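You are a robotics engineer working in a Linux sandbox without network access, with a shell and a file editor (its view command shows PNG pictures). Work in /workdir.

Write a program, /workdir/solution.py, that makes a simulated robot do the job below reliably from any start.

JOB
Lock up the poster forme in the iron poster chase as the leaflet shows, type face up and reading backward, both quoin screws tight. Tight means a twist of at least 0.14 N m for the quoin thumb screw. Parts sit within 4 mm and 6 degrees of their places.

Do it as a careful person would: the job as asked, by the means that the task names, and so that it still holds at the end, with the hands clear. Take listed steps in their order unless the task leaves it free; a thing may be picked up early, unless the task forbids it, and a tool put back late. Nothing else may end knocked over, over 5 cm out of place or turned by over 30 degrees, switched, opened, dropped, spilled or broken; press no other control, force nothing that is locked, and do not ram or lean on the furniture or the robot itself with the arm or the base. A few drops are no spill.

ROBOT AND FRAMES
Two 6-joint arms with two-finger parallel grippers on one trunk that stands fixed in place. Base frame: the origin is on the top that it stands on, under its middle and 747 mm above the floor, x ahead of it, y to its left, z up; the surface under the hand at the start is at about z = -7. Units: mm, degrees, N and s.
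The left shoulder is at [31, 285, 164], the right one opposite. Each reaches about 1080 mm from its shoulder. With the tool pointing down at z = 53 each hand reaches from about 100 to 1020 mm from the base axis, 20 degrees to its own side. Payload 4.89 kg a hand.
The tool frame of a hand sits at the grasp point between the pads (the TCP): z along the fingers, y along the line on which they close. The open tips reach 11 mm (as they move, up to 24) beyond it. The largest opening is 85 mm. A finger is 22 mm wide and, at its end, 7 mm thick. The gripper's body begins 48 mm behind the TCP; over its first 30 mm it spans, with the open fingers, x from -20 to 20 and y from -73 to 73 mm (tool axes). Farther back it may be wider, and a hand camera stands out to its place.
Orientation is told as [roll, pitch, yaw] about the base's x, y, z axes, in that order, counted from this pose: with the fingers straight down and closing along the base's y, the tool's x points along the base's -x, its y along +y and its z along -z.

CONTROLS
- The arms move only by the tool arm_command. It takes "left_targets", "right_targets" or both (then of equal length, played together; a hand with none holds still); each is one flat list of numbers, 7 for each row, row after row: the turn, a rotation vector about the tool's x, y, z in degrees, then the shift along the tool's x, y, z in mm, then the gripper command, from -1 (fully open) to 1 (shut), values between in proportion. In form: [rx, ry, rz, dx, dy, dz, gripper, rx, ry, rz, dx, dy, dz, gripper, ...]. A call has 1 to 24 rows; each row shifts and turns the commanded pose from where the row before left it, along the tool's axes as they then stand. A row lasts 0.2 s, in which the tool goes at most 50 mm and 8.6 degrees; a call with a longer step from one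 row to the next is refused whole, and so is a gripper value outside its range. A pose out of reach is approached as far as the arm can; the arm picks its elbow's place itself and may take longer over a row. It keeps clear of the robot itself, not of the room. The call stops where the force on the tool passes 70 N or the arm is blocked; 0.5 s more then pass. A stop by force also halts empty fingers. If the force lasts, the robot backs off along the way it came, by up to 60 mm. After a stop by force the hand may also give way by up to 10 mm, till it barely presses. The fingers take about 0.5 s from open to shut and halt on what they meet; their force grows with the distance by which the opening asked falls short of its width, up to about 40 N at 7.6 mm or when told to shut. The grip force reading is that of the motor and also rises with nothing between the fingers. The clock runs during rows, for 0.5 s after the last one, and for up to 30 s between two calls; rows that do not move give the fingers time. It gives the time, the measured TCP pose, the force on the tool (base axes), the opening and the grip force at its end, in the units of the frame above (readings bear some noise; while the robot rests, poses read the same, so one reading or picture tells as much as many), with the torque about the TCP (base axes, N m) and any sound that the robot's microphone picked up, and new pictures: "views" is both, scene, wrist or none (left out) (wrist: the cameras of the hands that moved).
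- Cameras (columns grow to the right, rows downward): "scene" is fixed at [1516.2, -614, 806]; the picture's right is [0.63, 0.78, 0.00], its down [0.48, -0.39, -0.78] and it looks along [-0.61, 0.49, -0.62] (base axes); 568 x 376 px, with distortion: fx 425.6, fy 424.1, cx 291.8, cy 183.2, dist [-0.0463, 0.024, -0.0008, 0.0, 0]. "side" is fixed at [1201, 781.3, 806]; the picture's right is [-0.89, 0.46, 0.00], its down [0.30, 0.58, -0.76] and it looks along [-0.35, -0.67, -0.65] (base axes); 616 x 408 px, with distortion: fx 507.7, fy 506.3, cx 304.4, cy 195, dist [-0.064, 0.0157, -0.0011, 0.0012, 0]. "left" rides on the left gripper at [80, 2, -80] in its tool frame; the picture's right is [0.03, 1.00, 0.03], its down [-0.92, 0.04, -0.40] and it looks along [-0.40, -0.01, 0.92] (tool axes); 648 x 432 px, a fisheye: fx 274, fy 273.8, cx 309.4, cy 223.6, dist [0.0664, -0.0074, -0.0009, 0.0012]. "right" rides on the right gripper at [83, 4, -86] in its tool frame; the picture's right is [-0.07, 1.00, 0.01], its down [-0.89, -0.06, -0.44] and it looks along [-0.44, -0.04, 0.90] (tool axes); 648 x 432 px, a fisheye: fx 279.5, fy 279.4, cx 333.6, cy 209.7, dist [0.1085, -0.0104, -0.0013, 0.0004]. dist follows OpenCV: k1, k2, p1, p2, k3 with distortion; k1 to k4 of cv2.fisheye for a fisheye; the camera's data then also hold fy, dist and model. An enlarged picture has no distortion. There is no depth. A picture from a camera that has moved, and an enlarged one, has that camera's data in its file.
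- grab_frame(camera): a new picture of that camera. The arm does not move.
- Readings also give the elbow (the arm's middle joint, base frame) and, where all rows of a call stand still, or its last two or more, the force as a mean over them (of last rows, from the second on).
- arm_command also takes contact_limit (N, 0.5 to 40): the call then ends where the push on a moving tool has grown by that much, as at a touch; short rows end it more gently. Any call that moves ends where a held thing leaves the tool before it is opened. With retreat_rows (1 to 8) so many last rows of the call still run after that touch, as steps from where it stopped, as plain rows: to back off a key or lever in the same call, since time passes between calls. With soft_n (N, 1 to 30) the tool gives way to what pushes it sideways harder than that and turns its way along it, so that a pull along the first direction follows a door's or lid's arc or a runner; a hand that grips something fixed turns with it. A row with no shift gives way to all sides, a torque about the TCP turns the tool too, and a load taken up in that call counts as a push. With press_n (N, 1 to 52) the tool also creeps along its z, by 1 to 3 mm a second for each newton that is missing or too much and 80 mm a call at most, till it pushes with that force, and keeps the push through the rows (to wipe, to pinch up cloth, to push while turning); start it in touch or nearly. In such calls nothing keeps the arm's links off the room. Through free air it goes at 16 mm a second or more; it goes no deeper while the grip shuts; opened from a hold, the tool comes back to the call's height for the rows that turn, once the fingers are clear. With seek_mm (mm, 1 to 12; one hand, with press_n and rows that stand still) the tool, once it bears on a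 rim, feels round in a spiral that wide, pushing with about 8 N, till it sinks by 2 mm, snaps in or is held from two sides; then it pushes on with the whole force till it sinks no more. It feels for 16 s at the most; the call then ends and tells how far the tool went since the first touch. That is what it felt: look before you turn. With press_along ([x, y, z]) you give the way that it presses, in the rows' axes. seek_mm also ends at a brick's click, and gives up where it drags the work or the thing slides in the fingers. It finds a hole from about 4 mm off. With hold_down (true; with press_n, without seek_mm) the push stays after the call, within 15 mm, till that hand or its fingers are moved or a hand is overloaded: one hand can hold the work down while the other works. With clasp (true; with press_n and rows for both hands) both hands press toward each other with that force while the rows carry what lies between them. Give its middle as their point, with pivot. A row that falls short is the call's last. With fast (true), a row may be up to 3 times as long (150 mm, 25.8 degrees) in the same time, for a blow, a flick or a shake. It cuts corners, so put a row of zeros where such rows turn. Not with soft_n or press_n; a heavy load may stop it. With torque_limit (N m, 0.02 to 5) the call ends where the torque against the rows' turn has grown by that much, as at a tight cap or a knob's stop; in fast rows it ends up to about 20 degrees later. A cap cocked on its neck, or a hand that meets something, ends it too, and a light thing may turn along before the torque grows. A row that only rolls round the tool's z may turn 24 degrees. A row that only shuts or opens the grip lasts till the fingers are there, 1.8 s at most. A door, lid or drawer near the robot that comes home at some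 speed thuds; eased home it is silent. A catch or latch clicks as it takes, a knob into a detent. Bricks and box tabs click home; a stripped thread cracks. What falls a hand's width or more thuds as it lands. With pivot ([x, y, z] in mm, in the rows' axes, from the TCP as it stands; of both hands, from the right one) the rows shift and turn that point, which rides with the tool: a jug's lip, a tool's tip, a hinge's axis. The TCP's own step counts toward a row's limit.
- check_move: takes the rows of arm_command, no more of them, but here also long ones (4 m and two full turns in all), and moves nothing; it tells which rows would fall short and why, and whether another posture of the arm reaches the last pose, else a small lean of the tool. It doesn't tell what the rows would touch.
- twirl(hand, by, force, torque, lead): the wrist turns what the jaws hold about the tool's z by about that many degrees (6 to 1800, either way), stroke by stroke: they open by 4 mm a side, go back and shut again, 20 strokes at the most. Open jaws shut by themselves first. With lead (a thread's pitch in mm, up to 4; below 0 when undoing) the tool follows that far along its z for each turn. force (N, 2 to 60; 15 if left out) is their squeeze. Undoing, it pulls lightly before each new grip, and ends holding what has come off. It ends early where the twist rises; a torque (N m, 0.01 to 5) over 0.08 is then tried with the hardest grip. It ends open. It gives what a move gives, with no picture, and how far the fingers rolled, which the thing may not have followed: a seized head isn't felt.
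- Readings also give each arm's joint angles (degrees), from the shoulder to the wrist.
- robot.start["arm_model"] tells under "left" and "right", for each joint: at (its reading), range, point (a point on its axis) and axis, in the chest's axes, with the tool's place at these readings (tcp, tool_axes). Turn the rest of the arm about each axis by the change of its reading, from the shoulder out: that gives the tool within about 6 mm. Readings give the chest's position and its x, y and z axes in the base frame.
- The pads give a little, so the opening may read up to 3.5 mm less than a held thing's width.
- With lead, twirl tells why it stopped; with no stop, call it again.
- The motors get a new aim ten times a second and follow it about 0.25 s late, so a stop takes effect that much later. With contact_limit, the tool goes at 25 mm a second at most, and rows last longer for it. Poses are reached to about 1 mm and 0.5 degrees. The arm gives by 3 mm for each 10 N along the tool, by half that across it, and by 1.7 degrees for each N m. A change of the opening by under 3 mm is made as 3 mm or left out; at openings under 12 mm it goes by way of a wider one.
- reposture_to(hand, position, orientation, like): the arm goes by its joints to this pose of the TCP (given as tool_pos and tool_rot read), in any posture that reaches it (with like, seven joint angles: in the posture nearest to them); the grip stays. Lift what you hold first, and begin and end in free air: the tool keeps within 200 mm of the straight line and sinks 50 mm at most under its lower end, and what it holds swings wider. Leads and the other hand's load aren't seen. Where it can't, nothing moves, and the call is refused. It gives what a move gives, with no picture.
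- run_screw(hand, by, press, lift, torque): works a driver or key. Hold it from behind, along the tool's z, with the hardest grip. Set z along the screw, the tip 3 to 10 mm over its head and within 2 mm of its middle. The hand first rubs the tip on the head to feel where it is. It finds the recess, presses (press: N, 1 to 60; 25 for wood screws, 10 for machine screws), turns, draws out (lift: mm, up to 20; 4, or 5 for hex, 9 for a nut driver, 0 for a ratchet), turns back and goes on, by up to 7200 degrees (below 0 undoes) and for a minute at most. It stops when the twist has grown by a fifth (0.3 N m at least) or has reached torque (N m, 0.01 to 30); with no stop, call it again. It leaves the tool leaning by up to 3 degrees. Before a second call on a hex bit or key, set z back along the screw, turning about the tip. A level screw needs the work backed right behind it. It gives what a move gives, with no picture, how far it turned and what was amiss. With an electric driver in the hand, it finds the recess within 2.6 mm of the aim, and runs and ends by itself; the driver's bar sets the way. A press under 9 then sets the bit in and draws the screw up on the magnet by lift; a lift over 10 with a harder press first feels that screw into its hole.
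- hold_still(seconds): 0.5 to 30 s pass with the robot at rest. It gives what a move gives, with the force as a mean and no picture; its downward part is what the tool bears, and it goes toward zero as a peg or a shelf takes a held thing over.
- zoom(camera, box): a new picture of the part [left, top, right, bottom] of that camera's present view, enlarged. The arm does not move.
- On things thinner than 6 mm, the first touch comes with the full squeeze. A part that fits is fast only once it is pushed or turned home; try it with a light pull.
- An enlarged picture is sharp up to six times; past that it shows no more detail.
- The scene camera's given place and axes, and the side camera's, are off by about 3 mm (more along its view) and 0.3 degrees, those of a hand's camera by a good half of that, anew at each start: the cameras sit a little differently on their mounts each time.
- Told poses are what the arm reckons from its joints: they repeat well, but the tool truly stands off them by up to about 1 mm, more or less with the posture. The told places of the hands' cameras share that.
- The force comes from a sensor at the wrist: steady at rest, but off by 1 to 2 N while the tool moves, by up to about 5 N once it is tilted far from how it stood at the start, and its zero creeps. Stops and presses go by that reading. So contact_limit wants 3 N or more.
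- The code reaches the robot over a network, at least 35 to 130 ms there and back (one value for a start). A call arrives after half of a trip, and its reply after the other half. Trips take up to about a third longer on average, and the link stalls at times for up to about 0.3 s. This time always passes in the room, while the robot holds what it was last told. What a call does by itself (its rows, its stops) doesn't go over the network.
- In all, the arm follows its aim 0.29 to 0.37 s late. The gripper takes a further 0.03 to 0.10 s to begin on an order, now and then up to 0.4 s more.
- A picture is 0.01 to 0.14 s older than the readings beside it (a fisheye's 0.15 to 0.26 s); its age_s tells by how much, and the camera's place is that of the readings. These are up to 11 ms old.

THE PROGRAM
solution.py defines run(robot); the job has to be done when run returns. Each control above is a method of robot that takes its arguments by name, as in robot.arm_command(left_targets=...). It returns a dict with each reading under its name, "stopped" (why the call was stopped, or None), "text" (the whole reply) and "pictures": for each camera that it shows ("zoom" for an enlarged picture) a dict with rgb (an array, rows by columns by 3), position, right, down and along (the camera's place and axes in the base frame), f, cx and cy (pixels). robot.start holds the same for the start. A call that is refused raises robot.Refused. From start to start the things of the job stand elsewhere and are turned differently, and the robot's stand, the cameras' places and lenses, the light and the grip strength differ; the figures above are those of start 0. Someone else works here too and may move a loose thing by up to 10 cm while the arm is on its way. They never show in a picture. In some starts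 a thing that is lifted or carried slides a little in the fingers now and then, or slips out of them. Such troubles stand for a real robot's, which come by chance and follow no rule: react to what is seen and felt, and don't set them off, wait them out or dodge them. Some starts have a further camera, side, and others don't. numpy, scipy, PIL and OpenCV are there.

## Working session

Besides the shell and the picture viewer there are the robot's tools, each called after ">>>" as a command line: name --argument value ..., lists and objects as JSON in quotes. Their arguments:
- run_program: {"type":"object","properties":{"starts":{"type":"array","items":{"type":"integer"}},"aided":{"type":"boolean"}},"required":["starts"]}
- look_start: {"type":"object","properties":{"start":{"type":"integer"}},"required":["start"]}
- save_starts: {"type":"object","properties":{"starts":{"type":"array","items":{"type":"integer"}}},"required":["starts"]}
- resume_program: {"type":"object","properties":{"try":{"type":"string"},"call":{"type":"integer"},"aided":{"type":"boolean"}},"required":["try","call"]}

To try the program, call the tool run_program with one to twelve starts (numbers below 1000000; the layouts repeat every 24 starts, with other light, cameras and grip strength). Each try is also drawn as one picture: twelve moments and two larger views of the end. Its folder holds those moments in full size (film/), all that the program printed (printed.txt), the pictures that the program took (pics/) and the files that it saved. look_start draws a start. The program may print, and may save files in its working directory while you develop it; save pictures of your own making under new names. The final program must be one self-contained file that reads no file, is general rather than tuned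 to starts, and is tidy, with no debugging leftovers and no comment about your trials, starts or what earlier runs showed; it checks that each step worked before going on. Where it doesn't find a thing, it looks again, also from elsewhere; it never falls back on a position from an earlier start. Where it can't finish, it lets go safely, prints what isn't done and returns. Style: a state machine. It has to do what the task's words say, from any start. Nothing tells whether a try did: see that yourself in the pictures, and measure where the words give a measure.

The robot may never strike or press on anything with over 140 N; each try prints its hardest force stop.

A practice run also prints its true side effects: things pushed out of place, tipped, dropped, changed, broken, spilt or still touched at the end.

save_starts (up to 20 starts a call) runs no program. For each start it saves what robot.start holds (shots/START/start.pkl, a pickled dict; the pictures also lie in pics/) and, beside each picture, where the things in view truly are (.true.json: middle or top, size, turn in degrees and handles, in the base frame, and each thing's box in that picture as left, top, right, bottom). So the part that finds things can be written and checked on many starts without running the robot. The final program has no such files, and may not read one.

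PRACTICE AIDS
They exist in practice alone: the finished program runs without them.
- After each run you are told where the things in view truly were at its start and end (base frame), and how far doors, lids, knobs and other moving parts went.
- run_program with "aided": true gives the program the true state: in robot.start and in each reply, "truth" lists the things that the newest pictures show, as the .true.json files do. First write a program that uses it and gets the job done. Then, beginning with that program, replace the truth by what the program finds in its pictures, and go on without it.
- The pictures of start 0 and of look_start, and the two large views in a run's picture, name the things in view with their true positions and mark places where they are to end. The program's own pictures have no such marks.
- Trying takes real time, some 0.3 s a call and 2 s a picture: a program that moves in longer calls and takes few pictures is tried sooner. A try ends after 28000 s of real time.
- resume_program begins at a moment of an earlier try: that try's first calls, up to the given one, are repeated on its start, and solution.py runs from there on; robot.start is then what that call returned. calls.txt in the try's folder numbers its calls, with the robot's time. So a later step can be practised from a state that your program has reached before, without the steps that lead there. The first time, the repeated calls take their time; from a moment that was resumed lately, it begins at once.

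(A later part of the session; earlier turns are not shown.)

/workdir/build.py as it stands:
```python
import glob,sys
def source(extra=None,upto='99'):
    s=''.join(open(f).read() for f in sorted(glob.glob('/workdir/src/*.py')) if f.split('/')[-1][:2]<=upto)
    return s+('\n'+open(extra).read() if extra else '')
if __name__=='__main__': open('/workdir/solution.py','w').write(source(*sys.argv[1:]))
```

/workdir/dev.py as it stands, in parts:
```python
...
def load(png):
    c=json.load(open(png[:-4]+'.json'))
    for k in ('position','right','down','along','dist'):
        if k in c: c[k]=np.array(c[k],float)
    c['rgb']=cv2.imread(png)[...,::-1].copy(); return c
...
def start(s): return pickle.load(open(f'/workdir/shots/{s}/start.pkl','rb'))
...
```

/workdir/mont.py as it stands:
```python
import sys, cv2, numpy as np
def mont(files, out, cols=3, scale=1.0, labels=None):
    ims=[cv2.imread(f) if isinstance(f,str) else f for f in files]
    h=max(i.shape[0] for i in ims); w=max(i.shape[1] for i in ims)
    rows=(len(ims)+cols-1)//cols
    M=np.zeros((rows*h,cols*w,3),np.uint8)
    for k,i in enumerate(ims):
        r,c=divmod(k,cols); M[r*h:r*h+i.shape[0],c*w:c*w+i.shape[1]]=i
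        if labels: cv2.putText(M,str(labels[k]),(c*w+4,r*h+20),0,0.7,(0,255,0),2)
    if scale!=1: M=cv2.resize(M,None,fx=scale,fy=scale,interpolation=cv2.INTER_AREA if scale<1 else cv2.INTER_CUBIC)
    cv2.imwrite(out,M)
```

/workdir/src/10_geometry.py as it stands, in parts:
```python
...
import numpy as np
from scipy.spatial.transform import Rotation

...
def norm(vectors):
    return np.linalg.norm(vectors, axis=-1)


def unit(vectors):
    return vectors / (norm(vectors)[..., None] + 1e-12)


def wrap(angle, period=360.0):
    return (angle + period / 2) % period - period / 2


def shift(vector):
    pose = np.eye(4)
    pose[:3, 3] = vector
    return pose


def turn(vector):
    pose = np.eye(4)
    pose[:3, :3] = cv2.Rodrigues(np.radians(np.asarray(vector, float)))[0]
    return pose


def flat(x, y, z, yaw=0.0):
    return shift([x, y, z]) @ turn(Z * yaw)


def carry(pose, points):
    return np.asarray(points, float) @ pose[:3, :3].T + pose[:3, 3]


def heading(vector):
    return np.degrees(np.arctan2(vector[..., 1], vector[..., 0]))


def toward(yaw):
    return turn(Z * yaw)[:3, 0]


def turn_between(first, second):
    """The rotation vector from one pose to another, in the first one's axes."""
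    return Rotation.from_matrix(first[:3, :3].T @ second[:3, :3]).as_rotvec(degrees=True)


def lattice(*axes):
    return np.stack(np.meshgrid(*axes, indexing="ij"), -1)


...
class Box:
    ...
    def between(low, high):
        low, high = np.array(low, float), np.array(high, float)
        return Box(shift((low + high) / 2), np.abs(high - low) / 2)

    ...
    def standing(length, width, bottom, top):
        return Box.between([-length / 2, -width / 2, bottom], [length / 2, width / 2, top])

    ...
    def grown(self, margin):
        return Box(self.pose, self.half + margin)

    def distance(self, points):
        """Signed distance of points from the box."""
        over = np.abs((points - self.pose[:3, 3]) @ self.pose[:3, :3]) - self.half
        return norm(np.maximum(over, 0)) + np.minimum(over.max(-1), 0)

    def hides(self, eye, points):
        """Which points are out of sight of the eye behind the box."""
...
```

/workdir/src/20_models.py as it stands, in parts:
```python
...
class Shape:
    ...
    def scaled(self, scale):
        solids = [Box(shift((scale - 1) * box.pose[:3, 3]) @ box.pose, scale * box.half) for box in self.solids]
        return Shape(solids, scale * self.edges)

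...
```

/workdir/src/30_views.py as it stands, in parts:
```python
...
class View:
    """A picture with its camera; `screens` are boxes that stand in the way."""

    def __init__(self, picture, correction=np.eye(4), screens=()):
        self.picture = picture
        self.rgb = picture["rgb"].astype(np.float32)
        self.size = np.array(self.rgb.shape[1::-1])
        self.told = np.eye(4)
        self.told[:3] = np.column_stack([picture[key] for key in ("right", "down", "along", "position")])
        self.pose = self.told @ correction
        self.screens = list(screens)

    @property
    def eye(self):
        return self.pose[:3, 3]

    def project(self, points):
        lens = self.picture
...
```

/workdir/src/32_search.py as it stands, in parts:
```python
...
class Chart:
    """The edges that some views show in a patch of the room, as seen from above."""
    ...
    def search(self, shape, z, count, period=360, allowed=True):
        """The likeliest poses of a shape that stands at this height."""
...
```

View /workdir/v/a.png

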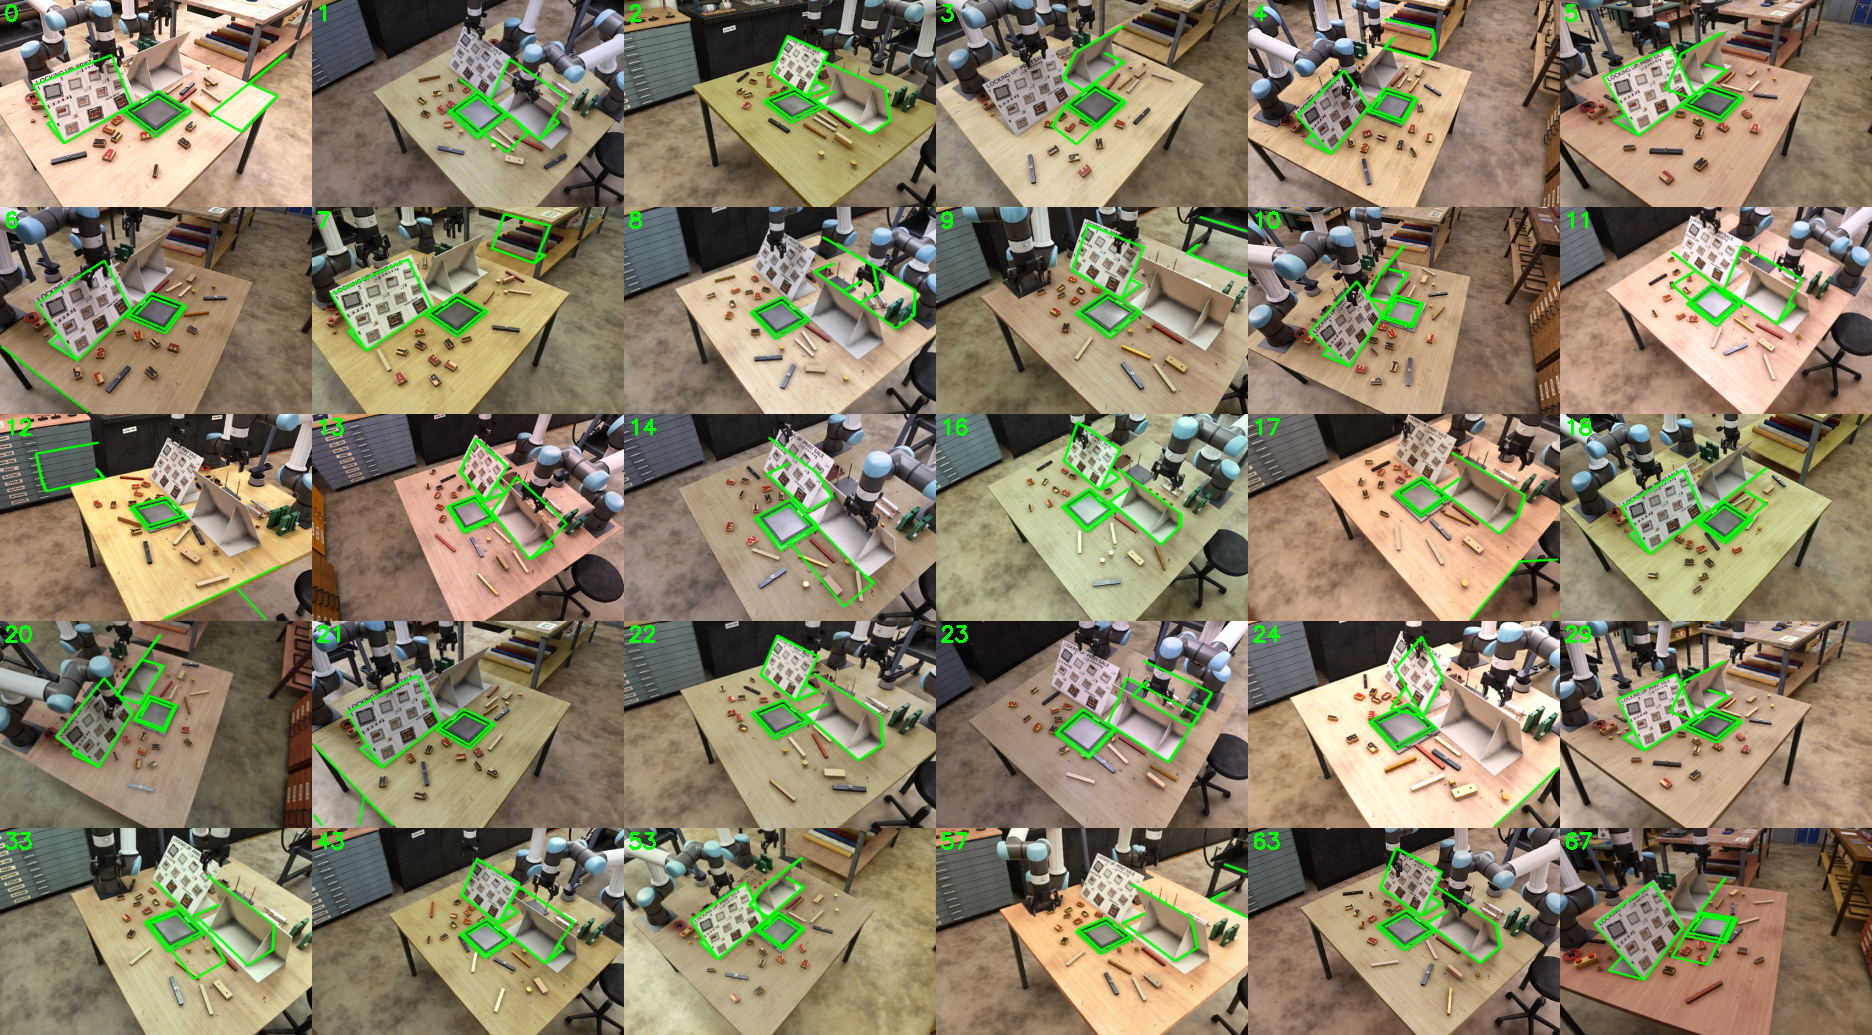

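```bash
cd /workdir && sed -i 's/^from scipy.spatial.transform import Rotation/from scipy.sparse.csgraph import dijkstra\nfrom scipy.spatial.distance import cdist\nfrom scipy.spatial.transform import Rotation/' src/10_geometry.py && cat > src/40_kinematics.py <<'EOF'
# ----------------------------------------------------------------------------
# The arms' geometry. A posture is [swing of the arm, reach of its wrist,
# height of the TCP, outward tilt, sideways lean and roll of the tool].
# ----------------------------------------------------------------------------
DOWN = turn(Y * 180)
WIDE = 85.2
FINGER_WIDTH, FINGER_THICKNESS, TIP_THICKNESS, TIP_LENGTH = 22.0, 12.5, 7.0, 4.5
UPPER_ARM, FOREARM, WRIST_ASIDE, WRIST_AHEAD, TOOL_LENGTH = 425.0, 392.0, 134.0, 100.0, 242.0
LIMITS = np.array([[-80, 60, -30, -50, -50, -170], [80, 815, 650, 60, 50, 170]])
EFFORT = np.array([12.0, 1.0, 1.0, 5.0, 5.0, 2.0])
PARKED = np.array([-12.0, 270.0, 420.0, 0.0, 0.0, 0.0])
TRUNK = Box.standing(130, 130, 0, 700)


def tip_reach(opening):
    """How far the finger tips stand beyond the TCP."""
    return 57.15 * np.sqrt(1 - (opening / 114.3 - 0.1028) ** 2) - 32.85


def fingers(opening):
    """The ends of both fingers as boxes in the tool's frame."""
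    tip, x = tip_reach(opening), FINGER_WIDTH / 2
    return [Box.between([-x, side * opening / 2, tip - top], [x, side * (opening / 2 + thickness), tip - bottom])
            for side in (-1, 1)
            for thickness, bottom, top in ((TIP_THICKNESS, 0, TIP_LENGTH), (FINGER_THICKNESS, TIP_LENGTH, 38))]


def hand_balls(opening):
    """The gripper above its fingers, with its camera, as rows of centre and radius in the tool's frame."""
    knuckle = opening / 2 + 18
    return np.array([[0, -knuckle, -38, 20], [0, knuckle, -38, 20], [0, -52, -66, 23], [0, 52, -66, 23],
                     [0, 0, -88, 42], [0, 0, -125, 45], [0, 0, -165, 45], [0, 0, -205, 42],
                     [84, 2, -100, 30], [50, 0, -125, 25], [-48, 0, -85, 28]], float)


def gaps(balls, others):
    """For each set of balls, its least distance from the other balls."""
    apart = cdist(balls[..., :3].reshape(-1, 3), others[:, :3]) - others[:, 3]
    return (apart.min(1).reshape(balls.shape[:2]) - balls[..., 3]).min(1)


class Linkage:
    """Relates the postures of one arm, its tool's poses and the room that it takes up."""

    def __init__(self, side):
        self.inward = np.array([1, -side, 1])
        self.shoulder = np.array([60.0, 420.0 * side, 164.0])

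    def axes(self, swing):
        cos, sin = np.cos(swing)[:, None], np.sin(swing)[:, None]
        return (cos * X + sin * Y) * self.inward, (cos * Y - sin * X) * self.inward

    def postures(self, poses):
        poses = np.reshape(poses, (-1, 4, 4))
        tool_x, tool_z = poses[:, :3, 0], poses[:, :3, 2]
        wrist = poses[:, :3, 3] - TOOL_LENGTH * tool_z - self.shoulder
        swing = np.radians(heading(wrist * self.inward)) - np.arcsin(np.minimum(WRIST_ASIDE / norm(wrist[:, :2]), 1))
        out, aside = self.axes(swing)
        tilt = np.arctan2((tool_z * out).sum(1), -tool_z[:, 2])
        lean = np.arcsin(np.clip((tool_z * aside).sum(1), -1, 1))
        back = -np.cos(tilt)[:, None] * out - np.sin(tilt)[:, None] * Z
        roll = np.arctan2((np.cross(tool_z, back) * tool_x).sum(1), (back * tool_x).sum(1))
        reach = (wrist * out).sum(1) - WRIST_AHEAD * np.cos(tilt)
        return np.column_stack([np.degrees(swing), reach, poses[:, 2, 3], *np.degrees([tilt, lean, roll])])

    def joints(self, postures):
        """The tool's poses, and for each the first wrist joint and the arm's two level axes."""
        postures = np.reshape(postures, (-1, 6))
        out, aside = self.axes(np.radians(postures[:, 0]))
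        tilt, lean, roll = np.radians(postures[:, 3:]).T[..., None]
        ahead = np.cos(tilt) * out + np.sin(tilt) * Z
        tool_z = np.cos(lean) * (np.sin(tilt) * out - np.cos(tilt) * Z) + np.sin(lean) * aside
        tool_x = -np.cos(roll) * ahead - np.sin(roll) * np.cross(tool_z, ahead)
        onward = WRIST_ASIDE * aside + WRIST_AHEAD * ahead + TOOL_LENGTH * tool_z
        wrist = self.shoulder + postures[:, 1:2] * out
        wrist[:, 2] = postures[:, 2] - onward[:, 2]
        poses = np.tile(np.eye(4), (len(postures), 1, 1))
        poses[:, :3] = np.stack([tool_x, np.cross(tool_z, tool_x), tool_z, wrist + onward], -1)
        return poses, wrist, out, aside

    def poses(self, postures):
        return self.joints(postures)[0]

    def body(self, postures):
        """Which postures the arm can take, and for each the balls that fill its upper and its lower half."""
        poses, wrist, out, aside = self.joints(postures)
        span = norm(wrist - self.shoulder)
        possible = ((postures > LIMITS[0]) & (postures < LIMITS[1])).all(1) & (span > 150) & (span < 811)
        rise = np.arcsin((wrist[:, 2] - self.shoulder[2]) / span)
        rise += np.arccos(np.clip((span ** 2 + UPPER_ARM ** 2 - FOREARM ** 2) / (2 * span * UPPER_ARM), -1, 1))
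        elbow = self.shoulder + UPPER_ARM * (np.cos(rise)[:, None] * out + np.sin(rise)[:, None] * Z)
        shoulder = np.broadcast_to(self.shoulder, wrist.shape)

        def rod(start, end, radius, count):
            return np.insert(np.linspace(start, end, count, axis=1), 3, radius, -1)

        upper = [rod(shoulder - 120 * Z, shoulder, 65, 3), rod(shoulder + 70 * aside, shoulder + 155 * aside, 60, 3),
                 rod(shoulder + 138 * aside, elbow + 138 * aside, 50, 12),
                 rod(elbow + 25 * aside, elbow + 147 * aside, 56, 6)]
        lower = [rod(elbow + 7 * aside, wrist + 7 * aside, 38, 24),
                 rod(wrist - 13 * aside, wrist + WRIST_ASIDE * aside, 41, 6),
                 rod(wrist + WRIST_ASIDE * aside, poses[:, :3, 3] - TOOL_LENGTH * poses[:, :3, 2], 42, 4)]
        return possible, np.hstack(upper), np.hstack(lower)


def placed_balls(poses, balls):
    centres = balls[:, :3] @ poses[:, :3, :3].transpose(0, 2, 1) + poses[:, None, :3, 3]
    return np.dstack([centres, np.broadcast_to(balls[:, 3], centres.shape[:2])])


@dataclass
class Space:
    """What one arm has to keep clear of: tall boxes, low boxes, the bench's top and the other arm."""
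    linkage: Linkage
    tall: list
    low: list
    floor: float
    other: np.ndarray

    def arm_room(self, postures, opening=WIDE):
        """The least clearance of the arm and the gripper's body in each posture."""
        postures = np.reshape(postures, (-1, 6))
        possible, upper, lower = self.linkage.body(postures)
        room = np.full(len(postures), -1e3)
        if possible.any():
            upper, lower = upper[possible], lower[possible]
            hand = placed_balls(self.linkage.poses(postures[possible]), hand_balls(opening))
            whole = np.hstack([upper[:, 8:], lower, hand])
            own = norm(hand[:, :, None, :3] - upper[:, None, :16, :3]) - hand[:, :, None, 3] - upper[:, None, :16, 3]
            rooms = [own.min((1, 2)) - 8, gaps(whole[:, ::2], self.other) - 30,
                     (hand[..., 2] - hand[..., 3]).min(1) - self.floor]
            rooms += [(box.distance(whole[..., :3]) - whole[..., 3]).min(1) for box in self.tall]
            rooms += [(box.distance(hand[..., :3]) - hand[..., 3]).min(1) + 4 for box in self.low]
            room[possible] = np.min(rooms, 0)
        return room

    def tip_room(self, poses, boxes):
        """The least clearance, in each pose of the tool, of boxes that ride with it."""
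        poses = np.reshape(poses, (-1, 4, 4))
        local = np.vstack([box.points(11) for box in boxes])
        points = placed_balls(poses, np.insert(local, 3, 0, 1))[..., :3]
        room = np.full(len(poses), 30.0)
        for box in (*self.tall, *self.low):
            near = box.distance(poses[:, :3, 3]) < norm(local).max() + 30
            if near.any():
                room[near] = np.minimum(room[near], box.distance(points[near]).min(1))
        return room

    def route(self, start, goal, opening, load=()):
        """Postures that lead from one posture to another with room to spare, or None."""
        def room(postures):
            tips = self.tip_room(self.linkage.poses(postures), [*fingers(opening), *load])
            return np.column_stack([self.arm_room(postures, opening), tips])

        def leg(one, other):
            return np.linspace(one, other, int(norm((other - one) * EFFORT) / 12) + 2)

        wanted = np.minimum(room(np.array([start, goal])).min(0) - 1.5, [18, 10])
        stops = [start, goal]
        for end, roll, (pull, lift) in itertools.product(
                (start, goal), (start[5], goal[5]), ((0, 0), (6, 25), (30, 70), (-70, 40), (90, 180), (190, 330))):
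            stops.append([*(end[:5] + [0, -pull, lift, 0, 0]), roll])
        chance = np.random.default_rng(0)
        for spread in np.linspace(0.2, 1.5, 30):
            stop = start + chance.random() * (goal - start) + spread * chance.normal(size=6) * [12, 110, 0, 6, 0, 30]
            stops.append(stop + [0, 0, spread * 250 * chance.random(), 0, 0, 0])
        stops = np.array(stops)
        stops = stops[(room(stops) >= wanted).all(1)]
        costs, checked = cdist(stops * EFFORT, stops * EFFORT) + 40, set()
        for _ in range(300):
            before = dijkstra(costs, indices=0, return_predecessors=True)[1]
            if before[1] < 0:
                break
            chain = [(before[1], 1)]
            while chain[0][0]:
                chain.insert(0, (before[chain[0][0]], chain[0][0]))
            for one, other in chain:
                if (one, other) not in checked and (room(leg(stops[one], stops[other])) < wanted).any():
                    costs[one, other] = costs[other, one] = np.inf
                    break
                checked.add((one, other))
            else:
                return np.vstack([leg(stops[one], stops[other]) for one, other in chain])
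        return None


EOF
cat > t.py <<'EOF'
from dev import *
import build,time; exec(build.source(upto='49'))
d=start(5)
print(d['arm_model']['right'] if 0 else '')
L=Linkage(-1); T=shift([850,25,46])@DOWN
p=L.postures(T); print(p, np.abs(L.poses(p)[0]-T).max()); ok,u,l=L.body(p); print(ok,l[0,0])
for side in (1,-1):
    L=Linkage(side); P=np.random.uniform(LIMITS[0],LIMITS[1],(1000,6)); print(np.abs(L.postures(L.poses(P))-P).max())
print([k for k in d if k not in('pictures','arm_model')])
EOF
python t.py; grep -n "leant" -r runs/013_start5/printed.txt | head -3; head -c 600 runs/013_start5/calls.txt
```

```text
[[ 20.9 796.8  46.    0.   -0.   20.9]] 1.1368683772161603e-13
[ True] [ 435.7 -269.1  293.5   38. ]
2.2737367544323206e-13
3.410605131648481e-13
['stopped', 'text', 't', 'left_tool_pos', 'left_tool_rot', 'left_contact_force', 'left_moment', 'left_opening', 'left_finger_force', 'left_joint angles', 'left_elbow', 'right_tool_pos', 'right_tool_rot', 'right_contact_force', 'right_moment', 'right_opening', 'right_finger_force', 'right_joint angles', 'right_elbow', 'chest position', 'chest axes']
18:the right forearm leant on something, up to 55 N
1 1.0 s arm_command
2 2.8 s arm_command
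3 4.9 s arm_command
4 6.7 s arm_command
5 7.7 s arm_command
6 9.1 s arm_command
7 14.0 s arm_command
8 15.6 s arm_command
9 17.1 s arm_command
10 18.4 s arm_command
11 23.2 s arm_command
12 24.9 s arm_command
13 26.1 s arm_command
14 27.3 s arm_command
15 32.2 s arm_command
16 33.8 s arm_command
17 35.3 s arm_command
18 36.5 s arm_command
19 41.3 s arm_command
20 43.0 s arm_command
21 44.2 s arm_command
22 45.5 s arm_command
23 50.4 s arm_command
24 51.4 s arm_command
25 53.0 s arm_command
26 54.5 s arm_command
27 55.7 s arm_command
28 59.3 s arm_command
```

```bash
cd /workdir && cat > src/45_arm.py <<'EOF'
# ----------------------------------------------------------------------------
# One arm of the robot
# ----------------------------------------------------------------------------
class Setback(Exception):
    """A step did not work."""


class Arm:
    def __init__(self, robot, name, readings):
        self.robot, self.name, self.readings = robot, name, readings
        self.linkage = Linkage(1 if name == "left" else -1)
        self.asked = WIDE
        self.correction = np.eye(4)

    def read(self, what):
        return np.array(self.readings[f"{self.name}_{what}"], float)

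    @property
    def pose(self):
        roll, pitch, yaw = self.read("tool_rot")
        return flat(*self.read("tool_pos"), yaw) @ turn(Y * pitch) @ turn(X * roll) @ DOWN

    @property
    def posture(self):
        return self.linkage.postures(self.pose)[0]

    @property
    def opening(self):
        return float(self.read("opening"))

    @property
    def force(self):
        return self.read("contact_force")

    def balls(self):
        _, upper, lower = self.linkage.body(self.posture[None])
        return np.hstack([upper[:, ::2], lower[:, ::2], placed_balls(self.pose[None], hand_balls(WIDE))])[0]

    def call(self, control, **arguments):
        try:
            reply = getattr(self.robot, control)(**arguments)
        except self.robot.Refused as refusal:
            raise Setback(f"{control} was refused: {refusal}") from None
        self.readings.update(reply)
        return reply

    def play(self, poses, **options):
        """Send the tool through the poses, one for each row. Returns why it was stopped, if it was."""
        rows = [[*turn_between(one, other), *(inverse(one) @ other)[:3, 3], 1 - 2 * self.asked / WIDE]
                for one, other in zip([self.pose, *poses], poses)]
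        for first in range(0, len(rows), 24):
            targets = {f"{self.name}_targets": np.ravel(rows[first:first + 24]).tolist()}
            stopped = self.call("arm_command", **targets, **options)["stopped"]
            if stopped:
                return stopped
        return None

    def straight(self, goal, stride=12.0, **options):
        start = self.pose
        way, spin = goal[:3, 3] - start[:3, 3], turn_between(start, goal)
        count = int(max(norm(way) / stride, norm(spin) / min(stride, 7))) + 1
        shares = np.arange(1, count + 1) / count
        return self.play([shift(share * way) @ start @ turn(share * spin) for share in shares], **options)

    def slide(self, way, stride=12.0, **options):
        return self.straight(shift(way) @ self.pose, stride, **options)

    def feel(self, way, force=3.0, stride=2.5):
        """Move gently; tells whether the tool met something."""
        return bool(self.slide(way, stride, contact_limit=force))

    def settle(self, goal, tolerance=0.4):
        for _ in range(3):
            if norm(goal[:3, 3] - self.pose[:3, 3]) < tolerance and norm(turn_between(self.pose, goal)) < 0.4:
                break
            if self.straight(goal):
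                raise Setback(f"the {self.name} hand was held up")

    def travel(self, postures):
        poses = self.linkage.poses(postures)
        costs = [max(norm(other[:3, 3] - one[:3, 3]) / 42, norm(turn_between(one, other)) / 7.5, 1e-6)
                 for one, other in zip(poses, poses[1:])]
        progress = np.cumsum([0, *costs])
        pace = np.cumsum([0.5, *np.ones(int(progress[-1])), 0.5])
        rows = np.column_stack([np.interp(pace / pace[-1] * progress[-1], progress, column) for column in postures.T])
        return self.play(self.linkage.poses(rows))

    def grip(self, opening):
        self.asked = float(np.clip(opening, 0, WIDE))
        self.play([self.pose] * 2)

    def screens(self):
        """The parts of the gripper that stand in its camera's view."""
        opening = max(self.opening, 0)
        links = [Box.between([-21, side * (opening / 2 - 1), tip_reach(opening) - 34], [21, side * 78, -110])
                 for side in (-1, 1)]
        boxes = [*(box.grown(1.5) for box in fingers(opening)), *links, Box.between([-36, -50, -48], [36, 50, -150])]
        return [box.at(self.pose) for box in boxes]

    def glance(self):
        picture = self.call("grab_frame", camera=self.name)["pictures"][self.name]
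        return View(picture, self.correction, self.screens())


EOF
sed -n 1,200p solution.py | tail -40; python - <<'EOF'
import pickle
d=pickle.load(open('/workdir/shots/5/start.pkl','rb')); print({k:(v if k!='rgb' else v.shape) for k,v in d['pictures']['left'].items()})
EOF
```

```text
class Bot:
    def __init__(s,robot):
        s.r=robot; s.last=dict(robot.start); s.g={'left':-1.,'right':-1.}
    def pose(s,h): return np.array(s.last[h+'_tool_pos']),Rof(s.last[h+'_tool_rot'])
    def go(s,h,p,rpy,g=None,step=40,**kw):
        if g is not None: s.g[h]=g
        p0,Ra=s.pose(h); Rb=Rof(rpy); p=np.array(p,float)
        rv=Rot.from_matrix(Ra.T@Rb).as_rotvec(degrees=True)
        n=int(max(1,np.ceil(np.linalg.norm(p-p0)/step),np.ceil(np.linalg.norm(rv)/8)))
        rows=[];R=Ra
        for k in range(n):
            rows.append([*(rv/n),*(R.T@(p-p0)/n),s.g[h]]); R=R@Rot.from_rotvec(rv/n,degrees=True).as_matrix()
        for k in range(0,n,24):
            r=s.r.arm_command(**{h+'_targets':[float(x) for row in rows[k:k+24] for x in row]},**kw); s.last.update(r)
        print(h,p,rpy,'->',r['t'],r[h+'_tool_pos'],r[h+'_tool_rot'],r[h+'_joint angles'],r[h+'_contact_force'],r[h+'_opening'],(r['stopped'] or '')[:110])
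        return r
def run(robot):
    import io,contextlib
    with contextlib.redirect_stdout(io.StringIO()): out=run2(robot)
    print('\n'.join(out))
def run2(robot):
    b=Bot(robot); out=[]
    h='right'; p0=b.pose(h)[0]; b.go(h,[p0[0],p0[1],340],[0,0,0]); b.go(h,[740,p0[1],320],[0,0,0]); b.go(h,[740,p0[1],100],[0,0,0])
    d=np.array([0.01,1,0])
    for yaw,zs in ((-0.6,(47,45,43,41,39,37,35)),(-90.6,(46,36))):
        b.go(h,[745,25,70],[0,0,yaw],g=1)
        for z in zs:
            c=np.array([745,26.5,z]); res=[]
            for sg in (1,-1):
                b.go(h,c,[0,0,yaw]); b.go(h,c+sg*68*d,[0,0,yaw]); r=b.go(h,c+sg*84*d,[0,0,yaw],step=0.7,contact_limit=3)
                p,R=b.pose(h); v=R.T@(sg*d*0.8)
                r2=robot.arm_command(right_targets=[0,0,0,*v,1]+[0,0,0,0,0,0,1]*3)
                res.append((r['right_tool_pos'][1],r['right_contact_force'][1],r2['right_tool_pos'][1:],r2['right_contact_force'][1:],r2['right_tool_rot'][:2]))
            out.append(str((yaw,z,round(res[0][0]-res[1][0],1),res)))
    b.go(h,[745,25,70],[0,0,0]); b.go(h,[782,25,46],[0,0,0]); r=b.go(h,[850,25,46],[0,0,0]); out.append(r['text'][330:])
    b.go(h,[782,25,46],[0,0,0]); b.go(h,[782,25,100],[0,0,0]); r=b.go(h,[900,-400,150],[0,0,-43])
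    c=robot.start['pictures']['scene']; q=np.array([900,-400,200])-c['position']; u=c['cx']+c['f']*(q@c['right'])/(q@c['along']); v=c['cy']+c['f']*(q@c['down'])/(q@c['along'])
    for yaw,g in ((-43,1),(-43,-1),(47,0)):
        b.go(h,[900,-400,150],[0,0,yaw],g=g); robot.zoom(camera='scene',box=[int(u-100),int(v-70),int(u+100),int(v+65)])
    return out
{'position': array([525.8, 254.7, 382.1]), 'right': array([ 0.064 ,  0.9979, -0.0083]), 'down': array([ 0.8652, -0.0513,  0.4987]), 'along': array([ 0.4973, -0.0391, -0.8667]), 'f': 302.8, 'cx': 327.6, 'cy': 225.8, 'fy': 302.6, 'dist': array([ 0.0684, -0.0279, -0.0032,  0.0011]), 'model': 'fisheye', 'age_s': 0.231, 'rgb': (432, 648, 3)}
```

```bash
cd /workdir && cat > src/50_rig.py <<'EOF'
# ----------------------------------------------------------------------------
# Both arms and the cameras at the bench: getting about and taking pictures
# ----------------------------------------------------------------------------
def ball_points(centre, radius):
    return centre + radius * np.array([toward(yaw) for yaw in range(0, 360, 30)])


class Rig:
    def __init__(self, robot, bench):
        self.robot, self.bench = robot, bench
        readings = dict(robot.start)
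        self.arms = [Arm(robot, name, readings) for name in ("right", "left")]
        pictures = robot.start["pictures"]
        self.fixed = {name: View(pictures[name]) for name in ("scene", "side") if name in pictures}
        for arm in self.arms:
            arm.lens = View(pictures[arm.name])
            arm.mount = inverse(arm.pose) @ arm.lens.told

    def other(self, arm):
        return self.arms[arm is self.arms[0]]

    def space(self, arm, without=()):
        """The room that this arm has while the other one is parked."""
        other = self.other(arm)
        return Space(arm.linkage, [TRUNK, *self.bench.tall()], self.bench.low(without), self.bench.top,
                     other.balls(other.parked))

    def go(self, arm, pose, without=()):
        """Take the hand through free air to a pose; the other arm makes way first."""
        other = self.other(arm)
        if norm((other.posture - other.parked) * EFFORT) > 30:
            space = self.space(other)
            space.other = arm.balls(arm.posture)
            self.drive(other, other.parked, space)
        self.drive(arm, arm.linkage.postures(pose)[0], self.space(arm, without))

    def drive(self, arm, posture, space):
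        route = space.route(arm.posture, posture, max(arm.opening, 0), arm.load)
        if route is None:
            raise Setback(f"the {arm.name} arm has no free way")
        stopped = arm.travel(route)
        if stopped:
            raise Setback(f"the {arm.name} arm was stopped: {stopped}")

    def viewpoints(self, arm, centre, distance, without=()):
        """Poses from which the hand's camera sees a point, and how good each is (lower is better)."""
        out = unit((centre - arm.linkage.shoulder) * [1, 1, 0])
        sight = arm.mount[:3, 3] + distance * unit(Z - 0.2 * X)
        choices = lattice([0, 8, 16, 24, 32, 40, -12, -24, -36], range(0, 360, 15)).reshape(-1, 2)
        poses = np.array([shift(centre) @ turn(np.cross(out, Z) * tilt) @ turn(Z * yaw) @ DOWN @ shift(-sight)
                          for tilt, yaw in choices])
        space, postures, opening = self.space(arm, without), arm.linkage.postures(poses), max(arm.opening, 0)
        free = space.arm_room(postures, opening) > 12
        free[free] = space.tip_room(poses[free], [*fingers(opening), *arm.load]) > 10
        eyes = (poses @ arm.mount)[:, :3, 3]
        for box in space.tall:
            free &= ~box.grown(12).hides(centre + 15 * Z, eyes) | (box.distance(centre + 15 * Z) < 22)
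        slant = np.degrees(np.arccos(unit(eyes - centre)[:, 2]))
        costs = np.abs(choices[:, 0]) / 2 + slant + norm((postures - arm.posture) * EFFORT) / 40
        return poses[free], costs[free]

    def zoom(self, camera, whole, points):
        """An enlarged picture of those of the points that lie in the camera's whole view."""
        pixels = whole.project(np.reshape(points, (-1, 3)))
        middle = np.clip((pixels.min(0) + pixels.max(0)) / 2, 25, whole.size - 25)
        half = np.maximum(np.ptp(pixels, axis=0) / 2, 24)
        box = [*np.maximum(middle - half, 0), *np.minimum(middle + half, whole.size - 1)]
        return self.arms[0].call("zoom", camera=camera, box=[int(side) for side in box])["pictures"]["zoom"]

    def look(self, arm, points):
        """An enlarged picture of the points from where the hand is."""
        arm.play([arm.pose])
        arm.lens.pose = arm.pose @ arm.mount
        view = View(self.zoom(arm.name, arm.lens, points), arm.screens())
        view.tool = arm.pose
        view.correct(arm.correction)
        return view

    def look_from_afar(self, camera, points):
        screens = [*self.bench.tall(), *(box for arm in self.arms for box in arm.screens())]
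        return View(self.zoom(camera, self.fixed[camera], points), screens)

    def visit(self, centre, radius, distance, arms=None, shun=()):
        """Take a hand over a point for a picture, away from the eyes of the views to shun; None if it can't be."""
        offers = []
        for arm in arms or self.arms:
            for stretch in (1, 1.25, 1.6, 2.1, 2.8, 0.8):
                for pose, cost in zip(*self.viewpoints(arm, centre, stretch * distance)):
                    likeness = sum(max(0, 110 - norm((pose @ arm.mount)[:3, 3] - view.eye)) for view in shun)
                    offers.append((cost + 45 * abs(np.log(stretch)) + likeness, arm, pose))
        if not offers:
            return None
        _, arm, pose = min(offers, key=lambda offer: offer[0])
        self.go(arm, pose)
        view = self.look(arm, ball_points(centre, radius))
        view.screens += self.bench.tall()
        return view


EOF
python - <<'EOF'
import re
p='/workdir/src/30_views.py'; s=open(p).read()
s=s.replace("def __init__(self, picture, correction=np.eye(4), screens=()):","def __init__(self, picture, screens=()):")
s=s.replace("""        self.pose = self.told @ correction
        self.screens = list(screens)
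""","""        self.pose = self.told
        self.tool = None
        self.screens = list(screens)

    def correct(self, correction):
        \"\"\"Move a hand's camera from its told place by a correction in the tool's frame.\"\"\"
        self.pose = self.tool @ correction @ inverse(self.tool) @ self.told
""")
open(p,'w').write(s)
p='/workdir/src/45_arm.py'; s=open(p).read()
s=s.replace("""        self.correction = np.eye(4)
""","""        self.parked = PARKED
        self.load = []
        self.lens = View(robot.start["pictures"][name])
        self.mount = inverse(self.pose) @ self.lens.told
        self.correction = np.eye(4)
""")
s=s.replace("""    def balls(self):
        _, upper, lower = self.linkage.body(self.posture[None])
        return np.hstack([upper[:, ::2], lower[:, ::2], placed_balls(self.pose[None], hand_balls(WIDE))])[0]
""","""    def balls(self, posture):
        _, upper, lower = self.linkage.body(posture[None])
        hand = placed_balls(self.linkage.poses(posture), hand_balls(WIDE))
        return np.hstack([upper[:, ::2], lower[:, ::2], hand])[0]
""")
s=s[:s.index("    def glance")]+"\n"
open(p,'w').write(s)
p='/workdir/src/50_rig.py'; s=open(p).read()
s=s.replace("""        for arm in self.arms:
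            arm.lens = View(pictures[arm.name])
            arm.mount = inverse(arm.pose) @ arm.lens.told
""","")
open(p,'w').write(s)
EOF
mkdir -p probes; cat > probes/gather.py <<'EOF'
import pickle
class B:
    top=-5.
    def tall(s): return []
    def low(s,w=()): return []
def pack(v): return dict(picture={**v.picture,'rgb':cv2.imencode('.png',v.picture['rgb'])[1]},tool=v.tool,screens=[(b.pose,b.half) for b in v.screens])
def run(robot):
    rig=Rig(robot,B()); out={}
    V=rig.fixed['scene']; ch=Chart([V],(100,-800),(1200,800),5)
    T,s,_=max([fit([V],CHASE,p,dict(x=8,y=8,rz=4,scale=.08)) for k in (0.94,1.04) for p in ch.search(CHASE.scaled(k),7,3,180)],key=lambda r:r[2])
    out['fixed']=list(rig.fixed.values())
    out['chase_far']=[rig.look_from_afar('scene',ball_points(T[:3,3],190))]
    for a in rig.arms: a.slide(Z*(430-a.pose[2,3]),40)
    out['cards']=[]
    for a in rig.arms:
        v=View(a.call('grab_frame',camera=a.name)['pictures'][a.name],a.screens()); v.tool=a.pose; out['cards'].append(v)
    yaw=heading(T[:,0]); yaw=(90 if T[0,3]>650 else 0)+wrap(yaw,90); T=flat(*T[:3,3],yaw)
    keep=[Box.between([-700,175,-10],[750,400,275]).at(T)]
    rig.bench.tall=lambda: keep
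    def visit(*a,**k):
        v=rig.visit(*a,**k)
        if v: v.screens=v.screens[:-1]
        return v
    out['survey']=[]
    for a,spots in zip(rig.arms,([(-400,-40),(0,-150)],[(400,-60)])):
        L=[]
        for dist in (290,210,210,210):
            v=visit(T[:3,3],150,dist,[a],L)
            if v: L.append(v)
        out[a.name]=L
        for sp in spots:
            v=visit(carry(T,[*sp,0]),250,420)
            if v: out['survey'].append(v)
    print({k:len(v) for k,v in out.items()},rig.arms[0].readings['t'])
    pickle.dump({k:[pack(v) for v in L] for k,L in out.items()},open('views.pkl','wb'))
EOF
python build.py probes/gather.py
```

```text
(no output)
```

>>> run_program --starts '[5]' --aided true

```text
start 5: the program ran to its end; ended at 70 s after 41 calls; force stops 0; side effects: none; picture: runs/014_start5/film.png
truly, at the start (base frame, mm): poster letter p middle [810.0, -160.0, 10.0], turned -97.0 degrees; poster letter r middle [704.0, -161.0, 10.0], turned 113.0 degrees; poster letter i middle [666.0, -444.0, 10.0], turned -52.0 degrees; poster letter n middle [961.0, -356.0, 10.0], turned 173.0 degrees; poster letter t middle [860.0, -223.0, 10.0], turned -159.0 degrees; poster letter s middle [927.0, -132.0, 10.0], turned -97.0 degrees; poster letter a middle [1054.0, -65.0, 10.0], turned 14.0 degrees; poster letter l middle [891.0, -469.0, 10.0], turned 83.0 degrees; poster letter e middle [977.0, 10.0, 10.0], turned -116.0 degrees; beech furniture stick middle [900.0, 278.0, 6.0], turned 88.0 degrees; beech furniture stick middle [798.0, 190.0, 6.0], turned 3.0 degrees; brass rule middle [729.0, 295.0, 10.0], turned 93.0 degrees; red side stick middle [694.0, 284.0, 6.0], turned 89.0 degrees; steel quoin middle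 [992.0, 215.0, 10.0], turned -160.0 degrees; steel quoin middle [804.0, -375.0, 10.0], turned 30.0 degrees; quoin thumb screw middle [896.0, 529.0, 11.0], turned -56.0 degrees
truly, at the end (base frame, mm): poster letter p middle [810.0, -160.0, 10.0], turned -97.0 degrees; poster letter r middle [704.0, -161.0, 10.0], turned 113.0 degrees; poster letter i middle [666.0, -444.0, 10.0], turned -52.0 degrees; poster letter n middle [961.0, -356.0, 10.0], turned 173.0 degrees; poster letter t middle [860.0, -223.0, 10.0], turned -159.0 degrees; poster letter s middle [927.0, -132.0, 10.0], turned -97.0 degrees; poster letter a middle [1054.0, -65.0, 10.0], turned 14.0 degrees; poster letter l middle [891.0, -469.0, 10.0], turned 83.0 degrees; poster letter e middle [977.0, 10.0, 10.0], turned -116.0 degrees; beech furniture stick middle [900.0, 278.0, 6.0], turned 88.0 degrees; beech furniture stick middle [798.0, 190.0, 6.0], turned 3.0 degrees; brass rule middle [729.0, 295.0, 10.0], turned 93.0 degrees; red side stick middle [694.0, 284.0, 6.0], turned 89.0 degrees; steel quoin middle [992.0, 215.0, 10.0], turned -160.0 degrees; steel quoin middle [804.0, -375.0, 10.0], turned 30.0 degrees; quoin thumb screw middle [896.0, 529.0, 11.0], turned -56.0 degrees
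{'fixed': 2, 'chase_far': 1, 'cards': 2, 'survey': 3, 'right': 4, 'left': 4} 69.5
```

```bash
cd /workdir; ls runs/014_start5; python -c "
from mont import mont; import glob
mont(sorted(glob.glob('runs/014_start5/pics/*.png'))[4:],'v/a.png',5,0.45)"
```

```text
calls.txt
film
film.png
pics
printed.txt
solution.py
views.pkl
```

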